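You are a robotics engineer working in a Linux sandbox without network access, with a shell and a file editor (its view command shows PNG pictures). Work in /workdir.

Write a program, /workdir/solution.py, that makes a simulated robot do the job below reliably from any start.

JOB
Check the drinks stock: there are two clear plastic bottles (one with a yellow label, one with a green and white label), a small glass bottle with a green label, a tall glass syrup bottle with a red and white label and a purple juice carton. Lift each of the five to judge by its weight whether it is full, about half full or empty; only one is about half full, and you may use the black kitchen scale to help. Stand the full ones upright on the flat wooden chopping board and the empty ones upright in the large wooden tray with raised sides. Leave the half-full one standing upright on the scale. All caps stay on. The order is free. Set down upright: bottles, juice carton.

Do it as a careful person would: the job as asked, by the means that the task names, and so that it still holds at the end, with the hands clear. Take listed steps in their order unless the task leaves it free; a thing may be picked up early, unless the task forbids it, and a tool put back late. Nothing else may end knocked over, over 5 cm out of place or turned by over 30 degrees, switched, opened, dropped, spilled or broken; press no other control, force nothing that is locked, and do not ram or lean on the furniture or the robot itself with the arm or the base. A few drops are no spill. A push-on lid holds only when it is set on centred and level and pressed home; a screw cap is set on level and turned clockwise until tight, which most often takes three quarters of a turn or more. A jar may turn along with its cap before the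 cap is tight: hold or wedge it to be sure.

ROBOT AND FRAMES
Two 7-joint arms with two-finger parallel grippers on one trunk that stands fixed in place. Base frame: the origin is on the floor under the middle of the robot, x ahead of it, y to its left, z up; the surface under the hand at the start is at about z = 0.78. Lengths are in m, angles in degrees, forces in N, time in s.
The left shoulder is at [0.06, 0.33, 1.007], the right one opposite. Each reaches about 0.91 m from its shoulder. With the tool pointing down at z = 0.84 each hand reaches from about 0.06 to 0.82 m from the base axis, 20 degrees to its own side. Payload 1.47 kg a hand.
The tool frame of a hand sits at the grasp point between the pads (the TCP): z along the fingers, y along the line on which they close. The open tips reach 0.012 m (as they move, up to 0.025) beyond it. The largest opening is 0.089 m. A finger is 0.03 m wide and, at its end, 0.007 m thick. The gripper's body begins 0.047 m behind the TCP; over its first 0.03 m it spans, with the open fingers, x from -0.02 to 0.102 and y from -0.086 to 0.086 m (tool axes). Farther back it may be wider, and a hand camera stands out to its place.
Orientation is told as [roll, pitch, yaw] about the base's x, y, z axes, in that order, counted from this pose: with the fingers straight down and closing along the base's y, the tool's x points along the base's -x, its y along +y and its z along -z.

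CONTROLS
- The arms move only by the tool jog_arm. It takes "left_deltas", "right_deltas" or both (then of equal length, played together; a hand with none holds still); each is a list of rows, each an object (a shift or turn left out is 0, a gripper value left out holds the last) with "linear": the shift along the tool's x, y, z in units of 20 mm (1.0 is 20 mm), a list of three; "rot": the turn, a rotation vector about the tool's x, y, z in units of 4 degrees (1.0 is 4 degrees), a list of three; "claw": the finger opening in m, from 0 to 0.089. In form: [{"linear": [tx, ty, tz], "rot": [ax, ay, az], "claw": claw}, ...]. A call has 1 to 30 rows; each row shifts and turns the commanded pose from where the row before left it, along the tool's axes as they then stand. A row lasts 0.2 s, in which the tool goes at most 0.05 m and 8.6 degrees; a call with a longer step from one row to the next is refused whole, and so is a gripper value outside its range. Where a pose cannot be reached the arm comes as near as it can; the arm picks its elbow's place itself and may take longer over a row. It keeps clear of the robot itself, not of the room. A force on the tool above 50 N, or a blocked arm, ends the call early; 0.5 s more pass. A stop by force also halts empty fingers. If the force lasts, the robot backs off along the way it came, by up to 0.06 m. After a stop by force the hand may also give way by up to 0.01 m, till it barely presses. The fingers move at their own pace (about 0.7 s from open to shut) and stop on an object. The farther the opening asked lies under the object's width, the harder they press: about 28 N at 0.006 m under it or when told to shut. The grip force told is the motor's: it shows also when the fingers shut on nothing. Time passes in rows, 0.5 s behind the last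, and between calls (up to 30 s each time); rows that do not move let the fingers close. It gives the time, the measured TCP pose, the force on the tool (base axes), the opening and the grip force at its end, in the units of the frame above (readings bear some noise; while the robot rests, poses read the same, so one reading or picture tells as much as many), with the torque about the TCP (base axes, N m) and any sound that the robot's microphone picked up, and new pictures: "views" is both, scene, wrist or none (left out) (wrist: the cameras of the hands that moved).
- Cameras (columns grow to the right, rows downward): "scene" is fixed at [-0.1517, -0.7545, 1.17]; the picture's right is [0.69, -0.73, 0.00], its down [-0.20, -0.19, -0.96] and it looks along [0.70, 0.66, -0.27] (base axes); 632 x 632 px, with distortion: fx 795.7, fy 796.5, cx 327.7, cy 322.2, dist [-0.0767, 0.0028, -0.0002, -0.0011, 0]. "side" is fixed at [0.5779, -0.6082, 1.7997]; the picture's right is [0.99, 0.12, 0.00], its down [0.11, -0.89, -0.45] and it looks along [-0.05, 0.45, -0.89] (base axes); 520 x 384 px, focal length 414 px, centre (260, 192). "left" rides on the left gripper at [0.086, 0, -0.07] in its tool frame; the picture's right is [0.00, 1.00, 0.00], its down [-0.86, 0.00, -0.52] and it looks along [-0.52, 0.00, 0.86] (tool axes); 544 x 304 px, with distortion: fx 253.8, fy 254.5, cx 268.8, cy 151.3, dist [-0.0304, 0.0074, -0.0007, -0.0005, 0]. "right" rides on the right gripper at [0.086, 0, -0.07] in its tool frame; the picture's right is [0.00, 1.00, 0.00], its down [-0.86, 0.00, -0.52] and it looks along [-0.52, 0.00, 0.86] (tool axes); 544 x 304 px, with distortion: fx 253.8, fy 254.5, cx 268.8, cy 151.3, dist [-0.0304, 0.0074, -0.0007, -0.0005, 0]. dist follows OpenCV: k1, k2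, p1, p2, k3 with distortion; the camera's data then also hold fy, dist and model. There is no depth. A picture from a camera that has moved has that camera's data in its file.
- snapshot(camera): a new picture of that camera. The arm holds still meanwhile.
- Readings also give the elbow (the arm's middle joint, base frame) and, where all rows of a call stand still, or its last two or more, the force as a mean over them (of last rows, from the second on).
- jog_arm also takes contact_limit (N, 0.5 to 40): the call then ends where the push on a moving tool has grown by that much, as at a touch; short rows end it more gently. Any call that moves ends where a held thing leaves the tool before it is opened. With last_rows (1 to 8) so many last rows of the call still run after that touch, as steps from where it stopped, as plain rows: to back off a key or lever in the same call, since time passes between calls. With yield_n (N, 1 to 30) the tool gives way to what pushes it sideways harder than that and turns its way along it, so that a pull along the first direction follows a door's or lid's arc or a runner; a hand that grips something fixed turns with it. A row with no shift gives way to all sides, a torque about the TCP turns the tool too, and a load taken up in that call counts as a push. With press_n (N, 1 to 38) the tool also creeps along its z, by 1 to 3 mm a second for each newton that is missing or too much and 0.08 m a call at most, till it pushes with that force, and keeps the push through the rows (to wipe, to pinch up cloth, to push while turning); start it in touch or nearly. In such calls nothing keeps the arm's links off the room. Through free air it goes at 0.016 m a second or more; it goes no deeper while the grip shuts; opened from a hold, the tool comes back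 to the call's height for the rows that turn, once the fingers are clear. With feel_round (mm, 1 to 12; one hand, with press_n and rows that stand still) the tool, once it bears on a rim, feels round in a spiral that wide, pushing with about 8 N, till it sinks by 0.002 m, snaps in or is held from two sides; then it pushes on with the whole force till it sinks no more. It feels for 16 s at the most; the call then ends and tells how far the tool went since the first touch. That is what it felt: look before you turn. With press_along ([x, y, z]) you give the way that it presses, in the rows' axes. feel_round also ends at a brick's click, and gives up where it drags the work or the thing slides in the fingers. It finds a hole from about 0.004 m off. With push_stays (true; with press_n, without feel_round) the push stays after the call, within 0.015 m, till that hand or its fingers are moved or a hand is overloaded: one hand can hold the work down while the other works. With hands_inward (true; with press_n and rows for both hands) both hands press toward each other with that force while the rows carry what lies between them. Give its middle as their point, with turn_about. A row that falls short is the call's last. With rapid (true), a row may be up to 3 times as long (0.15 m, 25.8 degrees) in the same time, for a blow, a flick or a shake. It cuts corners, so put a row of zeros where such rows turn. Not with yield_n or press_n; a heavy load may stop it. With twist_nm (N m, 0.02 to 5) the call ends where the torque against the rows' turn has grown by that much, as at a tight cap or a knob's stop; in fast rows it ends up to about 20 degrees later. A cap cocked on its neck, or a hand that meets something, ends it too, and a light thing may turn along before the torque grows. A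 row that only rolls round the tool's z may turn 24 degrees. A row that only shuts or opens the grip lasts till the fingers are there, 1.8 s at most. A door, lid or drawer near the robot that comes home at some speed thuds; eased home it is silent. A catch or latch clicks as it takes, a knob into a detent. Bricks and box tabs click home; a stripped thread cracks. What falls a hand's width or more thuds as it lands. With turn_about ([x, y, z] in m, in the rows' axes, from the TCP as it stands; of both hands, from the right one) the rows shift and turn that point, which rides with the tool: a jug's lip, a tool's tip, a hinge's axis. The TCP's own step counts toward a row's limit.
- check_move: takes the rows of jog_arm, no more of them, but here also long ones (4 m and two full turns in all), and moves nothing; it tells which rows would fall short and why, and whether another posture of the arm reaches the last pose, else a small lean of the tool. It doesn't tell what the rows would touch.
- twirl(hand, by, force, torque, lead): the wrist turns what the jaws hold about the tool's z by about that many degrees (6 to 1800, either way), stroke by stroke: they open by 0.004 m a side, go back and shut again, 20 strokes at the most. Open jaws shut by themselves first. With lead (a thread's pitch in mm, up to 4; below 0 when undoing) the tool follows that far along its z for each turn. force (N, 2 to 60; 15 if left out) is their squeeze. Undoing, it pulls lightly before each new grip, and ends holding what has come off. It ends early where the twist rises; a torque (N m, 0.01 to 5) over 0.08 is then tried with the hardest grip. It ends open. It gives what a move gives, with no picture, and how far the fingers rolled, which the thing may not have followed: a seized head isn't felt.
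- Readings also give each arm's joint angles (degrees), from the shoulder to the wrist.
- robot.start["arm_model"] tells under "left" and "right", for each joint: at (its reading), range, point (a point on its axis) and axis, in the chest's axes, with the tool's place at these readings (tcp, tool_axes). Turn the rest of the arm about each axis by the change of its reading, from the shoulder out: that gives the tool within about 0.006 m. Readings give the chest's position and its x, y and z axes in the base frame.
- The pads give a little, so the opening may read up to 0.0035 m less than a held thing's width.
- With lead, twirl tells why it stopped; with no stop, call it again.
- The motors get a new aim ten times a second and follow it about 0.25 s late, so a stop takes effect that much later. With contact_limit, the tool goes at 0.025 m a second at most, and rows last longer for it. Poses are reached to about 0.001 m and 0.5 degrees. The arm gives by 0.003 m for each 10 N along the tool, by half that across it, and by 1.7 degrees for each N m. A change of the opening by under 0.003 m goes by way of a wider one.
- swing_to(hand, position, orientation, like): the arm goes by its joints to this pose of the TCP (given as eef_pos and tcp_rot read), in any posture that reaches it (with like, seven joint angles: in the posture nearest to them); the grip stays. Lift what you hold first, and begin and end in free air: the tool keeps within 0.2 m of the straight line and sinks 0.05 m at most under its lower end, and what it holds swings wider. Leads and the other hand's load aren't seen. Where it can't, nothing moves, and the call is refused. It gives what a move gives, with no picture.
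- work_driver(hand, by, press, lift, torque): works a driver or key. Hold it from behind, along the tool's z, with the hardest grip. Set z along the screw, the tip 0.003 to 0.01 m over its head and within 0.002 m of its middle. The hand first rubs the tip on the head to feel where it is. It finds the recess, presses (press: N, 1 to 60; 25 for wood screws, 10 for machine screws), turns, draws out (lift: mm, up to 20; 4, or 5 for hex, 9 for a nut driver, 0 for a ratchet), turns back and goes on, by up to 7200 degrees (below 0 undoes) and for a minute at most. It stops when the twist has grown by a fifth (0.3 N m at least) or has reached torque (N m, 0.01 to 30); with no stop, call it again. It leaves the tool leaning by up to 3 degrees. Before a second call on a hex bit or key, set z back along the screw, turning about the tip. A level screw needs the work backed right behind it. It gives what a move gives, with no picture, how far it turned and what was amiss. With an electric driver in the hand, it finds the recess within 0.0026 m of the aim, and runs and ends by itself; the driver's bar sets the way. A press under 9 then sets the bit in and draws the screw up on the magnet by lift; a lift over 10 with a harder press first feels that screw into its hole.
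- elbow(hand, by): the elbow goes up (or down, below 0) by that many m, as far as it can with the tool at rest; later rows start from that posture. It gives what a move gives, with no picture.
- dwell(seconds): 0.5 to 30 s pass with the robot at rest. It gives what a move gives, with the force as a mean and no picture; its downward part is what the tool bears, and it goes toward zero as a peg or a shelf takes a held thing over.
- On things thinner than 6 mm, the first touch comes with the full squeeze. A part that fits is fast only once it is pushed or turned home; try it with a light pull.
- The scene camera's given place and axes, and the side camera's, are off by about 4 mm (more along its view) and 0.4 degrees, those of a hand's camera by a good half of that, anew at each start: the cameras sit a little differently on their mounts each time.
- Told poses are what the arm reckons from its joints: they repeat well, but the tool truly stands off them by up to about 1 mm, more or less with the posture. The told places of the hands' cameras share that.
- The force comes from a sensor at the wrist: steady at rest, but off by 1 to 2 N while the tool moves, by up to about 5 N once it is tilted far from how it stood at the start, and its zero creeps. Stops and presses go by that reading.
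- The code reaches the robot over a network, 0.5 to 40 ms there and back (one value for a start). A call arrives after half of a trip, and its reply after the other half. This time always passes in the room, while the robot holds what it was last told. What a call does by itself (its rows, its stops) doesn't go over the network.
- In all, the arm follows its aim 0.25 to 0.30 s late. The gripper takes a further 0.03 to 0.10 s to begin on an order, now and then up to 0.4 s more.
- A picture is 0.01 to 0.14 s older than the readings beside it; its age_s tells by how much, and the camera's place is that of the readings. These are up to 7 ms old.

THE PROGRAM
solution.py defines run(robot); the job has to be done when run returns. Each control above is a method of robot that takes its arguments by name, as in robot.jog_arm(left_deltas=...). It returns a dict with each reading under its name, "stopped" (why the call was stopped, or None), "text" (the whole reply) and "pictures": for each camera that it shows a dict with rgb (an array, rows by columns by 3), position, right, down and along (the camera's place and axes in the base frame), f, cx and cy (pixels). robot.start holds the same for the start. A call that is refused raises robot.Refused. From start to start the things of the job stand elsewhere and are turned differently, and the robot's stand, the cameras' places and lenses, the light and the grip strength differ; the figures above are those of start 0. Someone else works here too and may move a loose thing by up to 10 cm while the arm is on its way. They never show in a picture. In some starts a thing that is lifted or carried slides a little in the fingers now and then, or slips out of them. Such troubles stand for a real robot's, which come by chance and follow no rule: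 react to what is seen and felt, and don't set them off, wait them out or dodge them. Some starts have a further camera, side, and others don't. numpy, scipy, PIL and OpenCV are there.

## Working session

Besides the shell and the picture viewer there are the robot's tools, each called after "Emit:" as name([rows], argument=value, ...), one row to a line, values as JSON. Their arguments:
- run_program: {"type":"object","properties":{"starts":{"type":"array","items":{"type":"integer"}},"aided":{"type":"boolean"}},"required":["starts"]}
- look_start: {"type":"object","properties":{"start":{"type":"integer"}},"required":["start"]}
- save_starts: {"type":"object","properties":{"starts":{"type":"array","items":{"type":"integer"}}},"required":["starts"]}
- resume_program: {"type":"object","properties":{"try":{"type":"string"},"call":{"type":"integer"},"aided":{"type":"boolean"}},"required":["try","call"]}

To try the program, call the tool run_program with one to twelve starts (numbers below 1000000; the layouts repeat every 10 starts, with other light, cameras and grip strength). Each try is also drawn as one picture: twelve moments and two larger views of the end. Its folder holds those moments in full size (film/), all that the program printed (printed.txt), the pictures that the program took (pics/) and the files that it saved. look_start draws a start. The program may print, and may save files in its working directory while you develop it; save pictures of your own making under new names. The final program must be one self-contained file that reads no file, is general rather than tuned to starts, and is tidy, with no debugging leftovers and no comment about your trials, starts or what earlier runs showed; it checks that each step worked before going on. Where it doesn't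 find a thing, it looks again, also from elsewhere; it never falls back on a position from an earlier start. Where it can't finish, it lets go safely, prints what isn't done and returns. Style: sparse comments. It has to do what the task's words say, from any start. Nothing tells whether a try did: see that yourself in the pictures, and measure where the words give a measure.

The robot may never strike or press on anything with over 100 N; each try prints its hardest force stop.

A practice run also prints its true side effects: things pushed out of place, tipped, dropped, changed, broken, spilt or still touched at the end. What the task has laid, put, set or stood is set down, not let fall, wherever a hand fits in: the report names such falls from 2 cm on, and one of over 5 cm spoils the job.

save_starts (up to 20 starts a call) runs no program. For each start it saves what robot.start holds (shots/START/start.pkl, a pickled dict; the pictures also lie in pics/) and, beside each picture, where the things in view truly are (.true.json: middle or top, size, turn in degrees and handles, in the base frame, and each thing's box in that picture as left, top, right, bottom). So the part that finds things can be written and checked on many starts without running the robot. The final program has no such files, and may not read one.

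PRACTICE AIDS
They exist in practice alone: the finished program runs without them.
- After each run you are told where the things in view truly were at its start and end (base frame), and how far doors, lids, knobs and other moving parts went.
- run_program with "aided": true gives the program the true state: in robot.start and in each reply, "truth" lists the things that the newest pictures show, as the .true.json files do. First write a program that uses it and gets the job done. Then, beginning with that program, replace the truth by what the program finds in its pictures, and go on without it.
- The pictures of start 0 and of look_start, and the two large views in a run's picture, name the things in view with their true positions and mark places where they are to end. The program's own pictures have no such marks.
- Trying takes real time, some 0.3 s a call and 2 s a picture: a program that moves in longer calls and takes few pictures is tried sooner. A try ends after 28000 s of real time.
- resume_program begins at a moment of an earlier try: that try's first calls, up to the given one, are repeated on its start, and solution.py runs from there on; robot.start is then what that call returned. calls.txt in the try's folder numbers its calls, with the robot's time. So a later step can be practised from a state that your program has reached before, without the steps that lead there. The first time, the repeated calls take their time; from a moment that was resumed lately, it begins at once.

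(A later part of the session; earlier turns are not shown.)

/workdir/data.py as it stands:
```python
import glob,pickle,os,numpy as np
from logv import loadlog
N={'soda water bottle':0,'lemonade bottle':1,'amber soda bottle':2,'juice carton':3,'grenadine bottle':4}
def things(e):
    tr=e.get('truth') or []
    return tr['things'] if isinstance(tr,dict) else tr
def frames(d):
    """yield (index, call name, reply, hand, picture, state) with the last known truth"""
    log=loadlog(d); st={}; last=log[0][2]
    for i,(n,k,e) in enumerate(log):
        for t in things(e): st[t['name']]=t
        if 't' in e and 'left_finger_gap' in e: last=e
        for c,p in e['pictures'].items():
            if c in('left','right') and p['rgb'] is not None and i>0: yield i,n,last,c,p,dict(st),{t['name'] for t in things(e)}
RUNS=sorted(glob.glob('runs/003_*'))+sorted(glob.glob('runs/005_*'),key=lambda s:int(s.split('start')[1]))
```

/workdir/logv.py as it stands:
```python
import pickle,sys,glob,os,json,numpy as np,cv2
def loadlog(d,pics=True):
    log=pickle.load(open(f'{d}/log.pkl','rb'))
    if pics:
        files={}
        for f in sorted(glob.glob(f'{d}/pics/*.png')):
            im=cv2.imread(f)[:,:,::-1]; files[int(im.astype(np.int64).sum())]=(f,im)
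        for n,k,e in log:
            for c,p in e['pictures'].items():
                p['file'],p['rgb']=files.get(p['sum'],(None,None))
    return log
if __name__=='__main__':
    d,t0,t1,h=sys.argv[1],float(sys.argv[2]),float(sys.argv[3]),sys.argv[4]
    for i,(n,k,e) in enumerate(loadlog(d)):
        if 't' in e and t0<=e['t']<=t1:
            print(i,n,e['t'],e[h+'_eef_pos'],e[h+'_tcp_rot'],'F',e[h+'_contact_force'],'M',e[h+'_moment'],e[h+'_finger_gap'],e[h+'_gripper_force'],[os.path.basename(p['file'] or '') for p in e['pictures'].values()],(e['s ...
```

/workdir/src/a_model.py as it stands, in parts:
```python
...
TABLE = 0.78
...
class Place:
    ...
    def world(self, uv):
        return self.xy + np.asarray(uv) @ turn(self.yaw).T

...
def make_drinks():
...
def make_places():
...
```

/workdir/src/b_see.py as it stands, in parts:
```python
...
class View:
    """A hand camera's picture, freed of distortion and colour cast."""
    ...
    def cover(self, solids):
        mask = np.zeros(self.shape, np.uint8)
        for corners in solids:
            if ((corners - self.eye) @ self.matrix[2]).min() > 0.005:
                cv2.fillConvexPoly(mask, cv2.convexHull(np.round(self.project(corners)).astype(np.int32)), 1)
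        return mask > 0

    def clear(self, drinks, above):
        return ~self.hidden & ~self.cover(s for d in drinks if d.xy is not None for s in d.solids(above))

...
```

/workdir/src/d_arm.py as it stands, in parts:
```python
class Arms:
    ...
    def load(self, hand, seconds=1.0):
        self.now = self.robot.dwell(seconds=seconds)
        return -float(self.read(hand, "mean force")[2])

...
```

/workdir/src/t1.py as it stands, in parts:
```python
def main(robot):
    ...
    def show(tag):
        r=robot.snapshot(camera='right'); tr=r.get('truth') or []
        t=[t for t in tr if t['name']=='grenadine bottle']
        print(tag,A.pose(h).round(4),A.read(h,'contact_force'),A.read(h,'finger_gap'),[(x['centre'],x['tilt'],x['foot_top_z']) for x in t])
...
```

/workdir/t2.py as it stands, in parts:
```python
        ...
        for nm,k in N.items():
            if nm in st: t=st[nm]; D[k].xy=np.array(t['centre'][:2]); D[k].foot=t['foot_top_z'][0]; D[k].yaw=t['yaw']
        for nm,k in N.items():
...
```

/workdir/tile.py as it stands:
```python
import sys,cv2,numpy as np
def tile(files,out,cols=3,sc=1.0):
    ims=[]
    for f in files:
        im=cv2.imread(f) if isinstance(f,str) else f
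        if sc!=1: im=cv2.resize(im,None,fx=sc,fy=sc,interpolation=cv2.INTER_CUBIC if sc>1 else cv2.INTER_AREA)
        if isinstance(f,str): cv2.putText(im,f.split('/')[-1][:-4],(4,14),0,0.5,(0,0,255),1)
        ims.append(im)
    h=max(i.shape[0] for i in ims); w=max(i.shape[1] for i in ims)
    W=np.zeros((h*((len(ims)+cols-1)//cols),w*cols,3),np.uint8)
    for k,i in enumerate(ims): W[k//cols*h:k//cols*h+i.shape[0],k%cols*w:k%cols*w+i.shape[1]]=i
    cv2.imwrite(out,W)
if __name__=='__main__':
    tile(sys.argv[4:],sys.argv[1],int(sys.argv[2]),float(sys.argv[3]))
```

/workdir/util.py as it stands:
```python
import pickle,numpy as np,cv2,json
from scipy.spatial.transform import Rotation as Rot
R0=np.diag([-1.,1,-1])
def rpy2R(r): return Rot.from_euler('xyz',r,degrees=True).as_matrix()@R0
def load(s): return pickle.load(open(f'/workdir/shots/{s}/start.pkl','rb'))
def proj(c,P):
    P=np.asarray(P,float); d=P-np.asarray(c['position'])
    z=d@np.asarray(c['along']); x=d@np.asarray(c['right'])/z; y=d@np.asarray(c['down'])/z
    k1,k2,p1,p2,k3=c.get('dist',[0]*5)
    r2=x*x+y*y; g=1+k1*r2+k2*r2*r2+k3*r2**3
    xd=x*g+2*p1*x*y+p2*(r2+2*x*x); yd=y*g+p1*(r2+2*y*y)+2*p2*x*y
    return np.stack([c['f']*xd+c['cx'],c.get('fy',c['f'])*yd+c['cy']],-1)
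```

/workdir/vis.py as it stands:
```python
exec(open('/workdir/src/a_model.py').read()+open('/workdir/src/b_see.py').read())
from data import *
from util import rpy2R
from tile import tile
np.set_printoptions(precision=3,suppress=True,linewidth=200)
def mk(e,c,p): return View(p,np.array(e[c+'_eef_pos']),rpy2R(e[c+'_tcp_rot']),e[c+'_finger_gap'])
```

View /workdir/v/t.png

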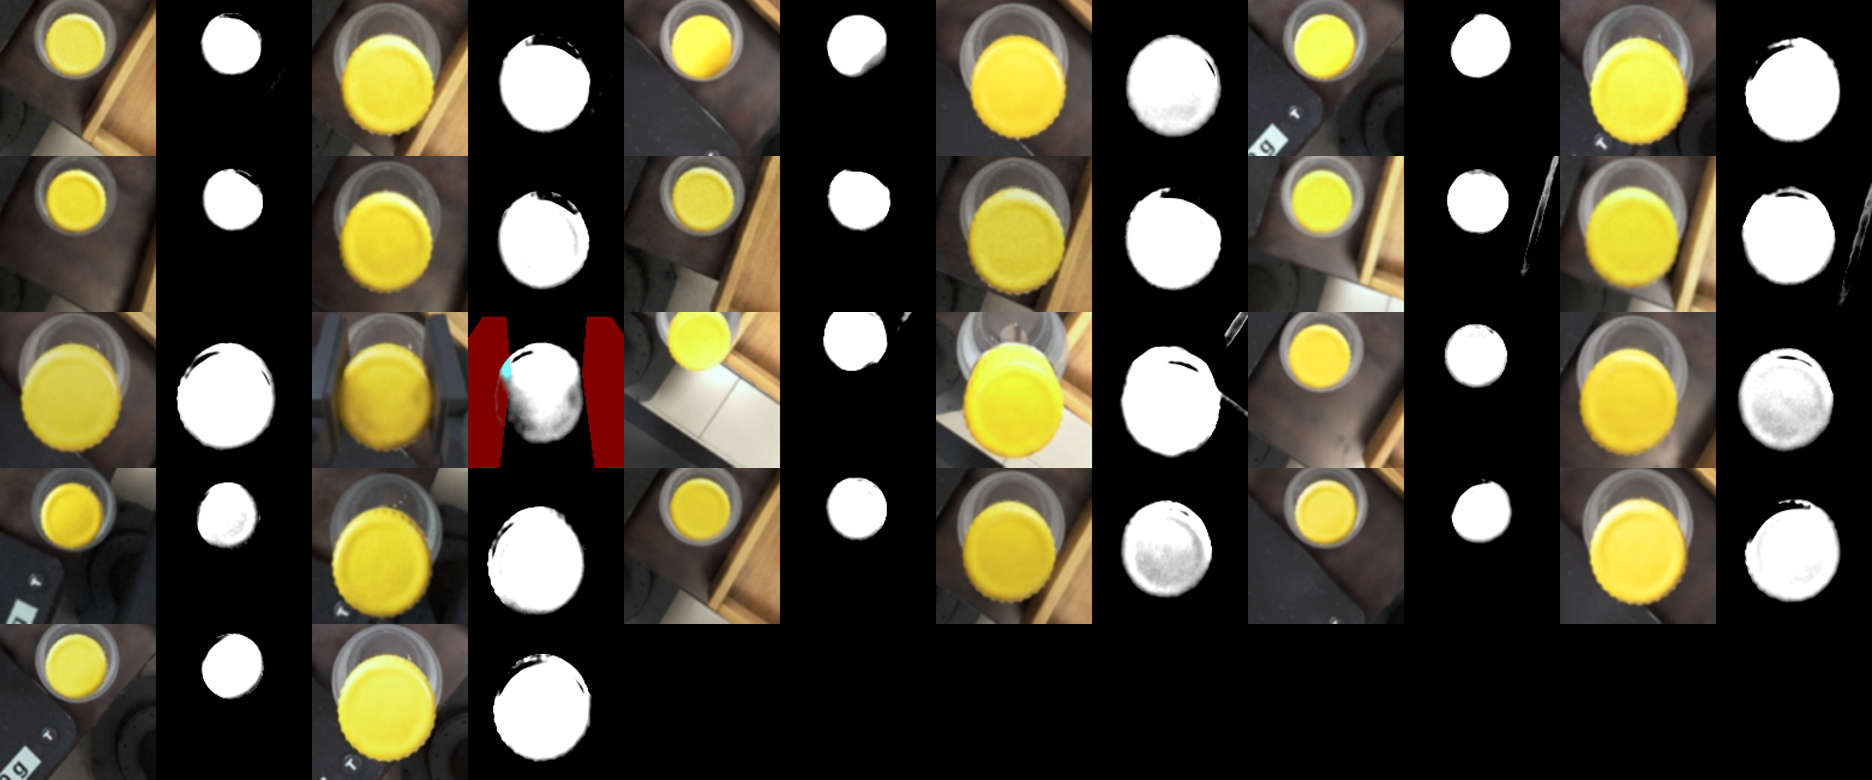

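```bash
cd /workdir; cat > t5.py <<'E'
from vis import *
Hs={k:np.zeros((100,360)) for k in ('yellow','green','red','purple','tray','board','rest')}
for d in RUNS:
    grey={}
    for i,n,e,c,p,st,seen in frames(d):
        if c not in grey: grey[c]=mk(e,c,p).pads
        T=np.array(e[c+'_eef_pos']); gap=e[c+'_finger_gap']
        v=View(p,T,rpy2R(e[c+'_tcp_rot']),gap,grey=grey[c])
        D=make_drinks(); P=make_places()
        for nm,k in N.items():
            if nm in st: t=st[nm]; D[k].xy=np.array(t['centre'][:2]); D[k].foot=t['foot_top_z'][0]; D[k].yaw=t['yaw']
        def add(k,m):
            if m.sum()<10: return
            h=v.hsv[m]; h=h[h[:,2]>35]
            if len(h): np.add.at(Hs[k],(np.clip((h[:,1]*100).astype(int),0,99),(h[:,0].astype(int)+60)%360),1/max(len(h),100))
        for dr in D:
            if dr.xy is None: continue
            half,r,top,depth=dr.crown; a=np.radians(np.arange(0,360,30)); r=(r+half)*0.72
            add(dr.colour,v.cover([np.array([[*(dr.xy+r*np.array([np.cos(b),np.sin(b)])),dr.foot+top-z] for b in a for z in(0,depth*0.6)])])&v.clear([o for o in D if o is not dr],dr.foot+top))
        cl=v.clear(D,TABLE); rest=cl.copy()
        for nm,k in(('tray','empty'),('board','full')):
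            if nm not in st: continue
            pl=P[k]; pl.xy=np.array(st[nm]['top'][:2]); pl.yaw=st[nm]['yaw']
            m=v.cover([np.array([[*pl.world(np.multiply(pl.half,(a,b))*0.93),TABLE+pl.floor+(0.03 if pl.rims else 0)] for a in(-1,1) for b in(-1,1)])])
            if n!='snapshot': add(nm,m&cl)
            rest&=~(cv2.dilate(m.astype(np.uint8),np.ones((25,25)))>0)
        if i<6: add('rest',rest)
ims=[]
for k,h in Hs.items():
    h=h/h.sum(); im=np.clip((np.log10(h+1e-9)+5.3)/3.3,0,1); im=cv2.applyColorMap((im*255).astype(np.uint8),cv2.COLORMAP_INFERNO)
    lo={'green':120,'purple':240,'red':20}.get(k,40)
    im=cv2.resize(im[:,lo:lo+120],None,fx=4,fy=4,interpolation=0)
    for x in range(0,120,10): cv2.line(im,(x*4,0),(x*4,400),(70,70,70),1); cv2.putText(im,str(lo+x-60),(x*4+1,12),0,0.35,(255,255,255))
    for y in range(0,100,10): cv2.line(im,(0,y*4),(480,y*4),(70,70,70),1); cv2.putText(im,str(y),(0,y*4+22),0,0.35,(255,255,255))
    cv2.putText(im,k,(380,390),0,0.7,(255,255,255)); ims.append(im)
tile(ims,'v/t.png',4)
E
python t5.py
```

```text
(no output)
```

View /workdir/v/t.png

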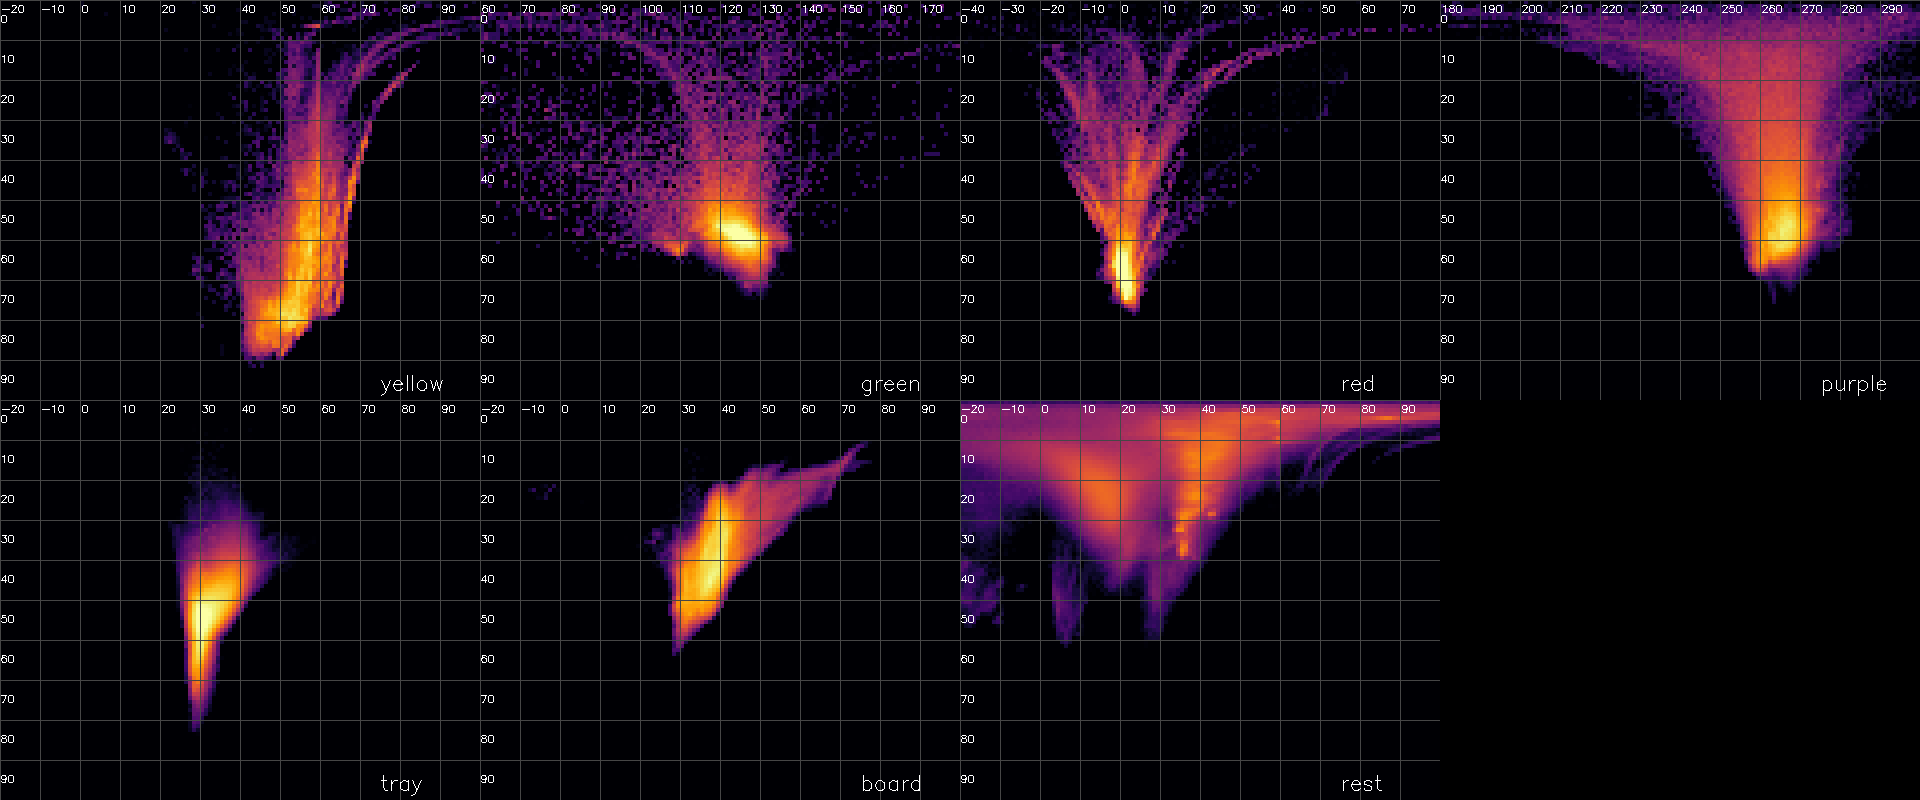

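```bash
cd /workdir; grep -h "  off\|STOP" runs/00[35]_*/printed.txt | head; grep -n -i "check" runs/002_start0/printed.txt | head -5 | cut -c1-600; grep -c check_move runs/*/calls.txt | grep -v ":0"; python - <<'E'
from data import *
import pickle
np.set_printoptions(precision=0,suppress=True,linewidth=200)
s=pickle.load(open('shots/0/start.pkl','rb'))
am=s['arm_model']['right']; print([j['range'] for j in am['joints']] if 'joints' in am else am)
for d in RUNS:
    log=loadlog(d,False)
    for h in('left','right'):
        J=np.array([e[h+'_joint angles'] for n,k,e in log[4:] if h+'_joint angles' in e])
        print(d[-7:],h[0],J.min(0),J.max(0))
E
```

```text
81:check every row is in reach ['stopped', 'text', 'every row is in reach', 'pictures']
84:check every row is in reach ['stopped', 'text', 'every row is in reach', 'pictures']
87:check every row is in reach ['stopped', 'text', 'every row is in reach', 'pictures']
90:check every row is in reach ['stopped', 'text', 'every row is in reach', 'pictures']
93:check every row is in reach ['stopped', 'text', 'every row is in reach', 'pictures']
runs/002_start0/calls.txt:15
{'at': [57.38, -22.74, -19.17, 105.77, -7.32, 95.77, -141.12], 'range': [[-175.0, 175.0], [-116.0, 118.0], [-175.0, 175.0], [-3.0, 181.0], [-175.0, 175.0], [-95.0, 178.0], [-175.0, 175.0]], 'point': [[0.06, -0.33, 0.0], [0.06, -0.33, 0.0], [-0.001, -0.4254, 0.2702], [0.0381, -0.3962, 0.2894], [0.3037, -0.1949, 0.4004], [0.3037, -0.1949, 0.4004], [0.3629, -0.1472, 0.3034]], 'axis': [[0.0, 0.0, 1.0], [-0.8423, 0.5391, 0.0], [-0.2083, -0.3255, 0.9223], [-0.6323, 0.7643, 0.1269], [0.7748, 0.6242, 0.1007], [-0.6274, 0.7787, 0.0001], [0.0001, 0.0002, -1.0]], 'slides': [False, False, False, False, False, False, False], 'tcp': [0.3629, -0.1472, 0.1536], 'tool_axes':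 [[-1.0, 0.0003, -0.0001], [0.0003, 1.0, 0.0002], [0.0001, 0.0002, -1.0]]}
_start0 l [  6. -36. -32.  89.  -5.  54. -26.] [ 22.  -4.  -1. 102.   8.  87.   7.]
_start0 r [ -1. -50.  -4.  73. -22.   2. -53.] [ 41.  41.  28. 164.  38.  84.  12.]
_start1 l [ 18. -38. -35.  67. -12.   9. -20.] [ 46.  36.  13. 124.   8.  88.   7.]
_start1 r [-133.  -60.  -31.   57.  -19.   -9.  -69.] [ 42.  47. 140. 135.  77.  88.  14.]
_start2 l [ -7. -41. -29.  61. -21.  -3. -32.] [ 42.  42.  37. 153.  20.  86.  15.]
_start2 r [  1. -34. -32.  60.  -9. -26. -28.] [ 44.  52.   9. 139.   7.  86.  11.]
_start3 l [  5. -35. -31.  88.  -4.  54. -27.] [ 20.  -4.   0. 102.   7.  86.   6.]
_start3 r [-28. -42.  -8.  66. -54.  -5. -79.] [ 39.  45.  53. 158.  88.  89.  74.]
_start4 l [  6. -35. -32.  88.  -4.  54. -26.] [ 21.  -4.  -0. 102.   7.  87.   7.]
_start4 r [ -2. -48.  -8.  60.  -6. -10. -76.] [ 56.  44.  17. 162.  42.  85.   7.]
_start5 l [-126.  -53.  -98.   52. -175.  -95.  -19.] [ 63.  29. 119. 143.   8.  88. 165.]
_start5 r [-19. -53. -31.  85. -52.  -3. -67.] [ 23.  34.  55. 163.  78.  87.  61.]
_start6 l [ 12. -56. -34.  64. -16.  -7. -24.] [ 40.  45.  20. 164.  12.  87.  10.]
_start6 r [ -7. -46. -32.  86. -50.  13. -32.] [ 24.  25.  50. 131.  17.  87.  71.]
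_start7 l [  0. -35. -29.  88.  -1.  54. -29.] [ 14.  -4.   3. 102.   8.  87.   4.]
_start7 r [-20. -54.  -8.  69. -46.  -4. -73.] [ 49.  42.  38. 164.  84.  87.  55.]
_start8 l [  6. -35. -31.  88.  -5.  55. -26.] [ 22.  -4.  -1. 102.   8.  86.   7.]
_start8 r [-28. -44.  -7.  69. -49.  -3. -77.] [ 40.  38.  50. 159.  92.  89.  64.]
_start9 l [-18. -46. -32.  70. -35.  -2. -70.] [ 38.  38.  42. 147.  84.  87.  21.]
_start9 r [  5. -44. -35.  76. -31.   2. -22.] [ 47.  36.  31. 144.   8.  88.  27.]
start10 l [ -1. -35. -29.  88.  -0.  54. -29.] [ 13.  -4.   4. 102.   8.  86.   3.]
start10 r [-16. -50.  -7.  73. -14. -10. -69.] [ 54.  36.  31. 164.  77.  86.  11.]
start11 l [ 17. -39. -35.  68. -13.  10. -19.] [ 46.  36.  14. 124.   8.  88.   7.]
start11 r [-132.  -60.  -30.   58.  -20.   -8.  -71.] [ 40.  47. 157. 134.  79.  86.  14.]
start12 l [  6. -42. -35.  65. -22. -10. -21.] [ 43.  46.  20. 154.  17.  88.  16.]
start12 r [  6. -43. -35.  66. -24.  11. -26.] [ 52.  48.  25. 136.   7.  88.  15.]
```

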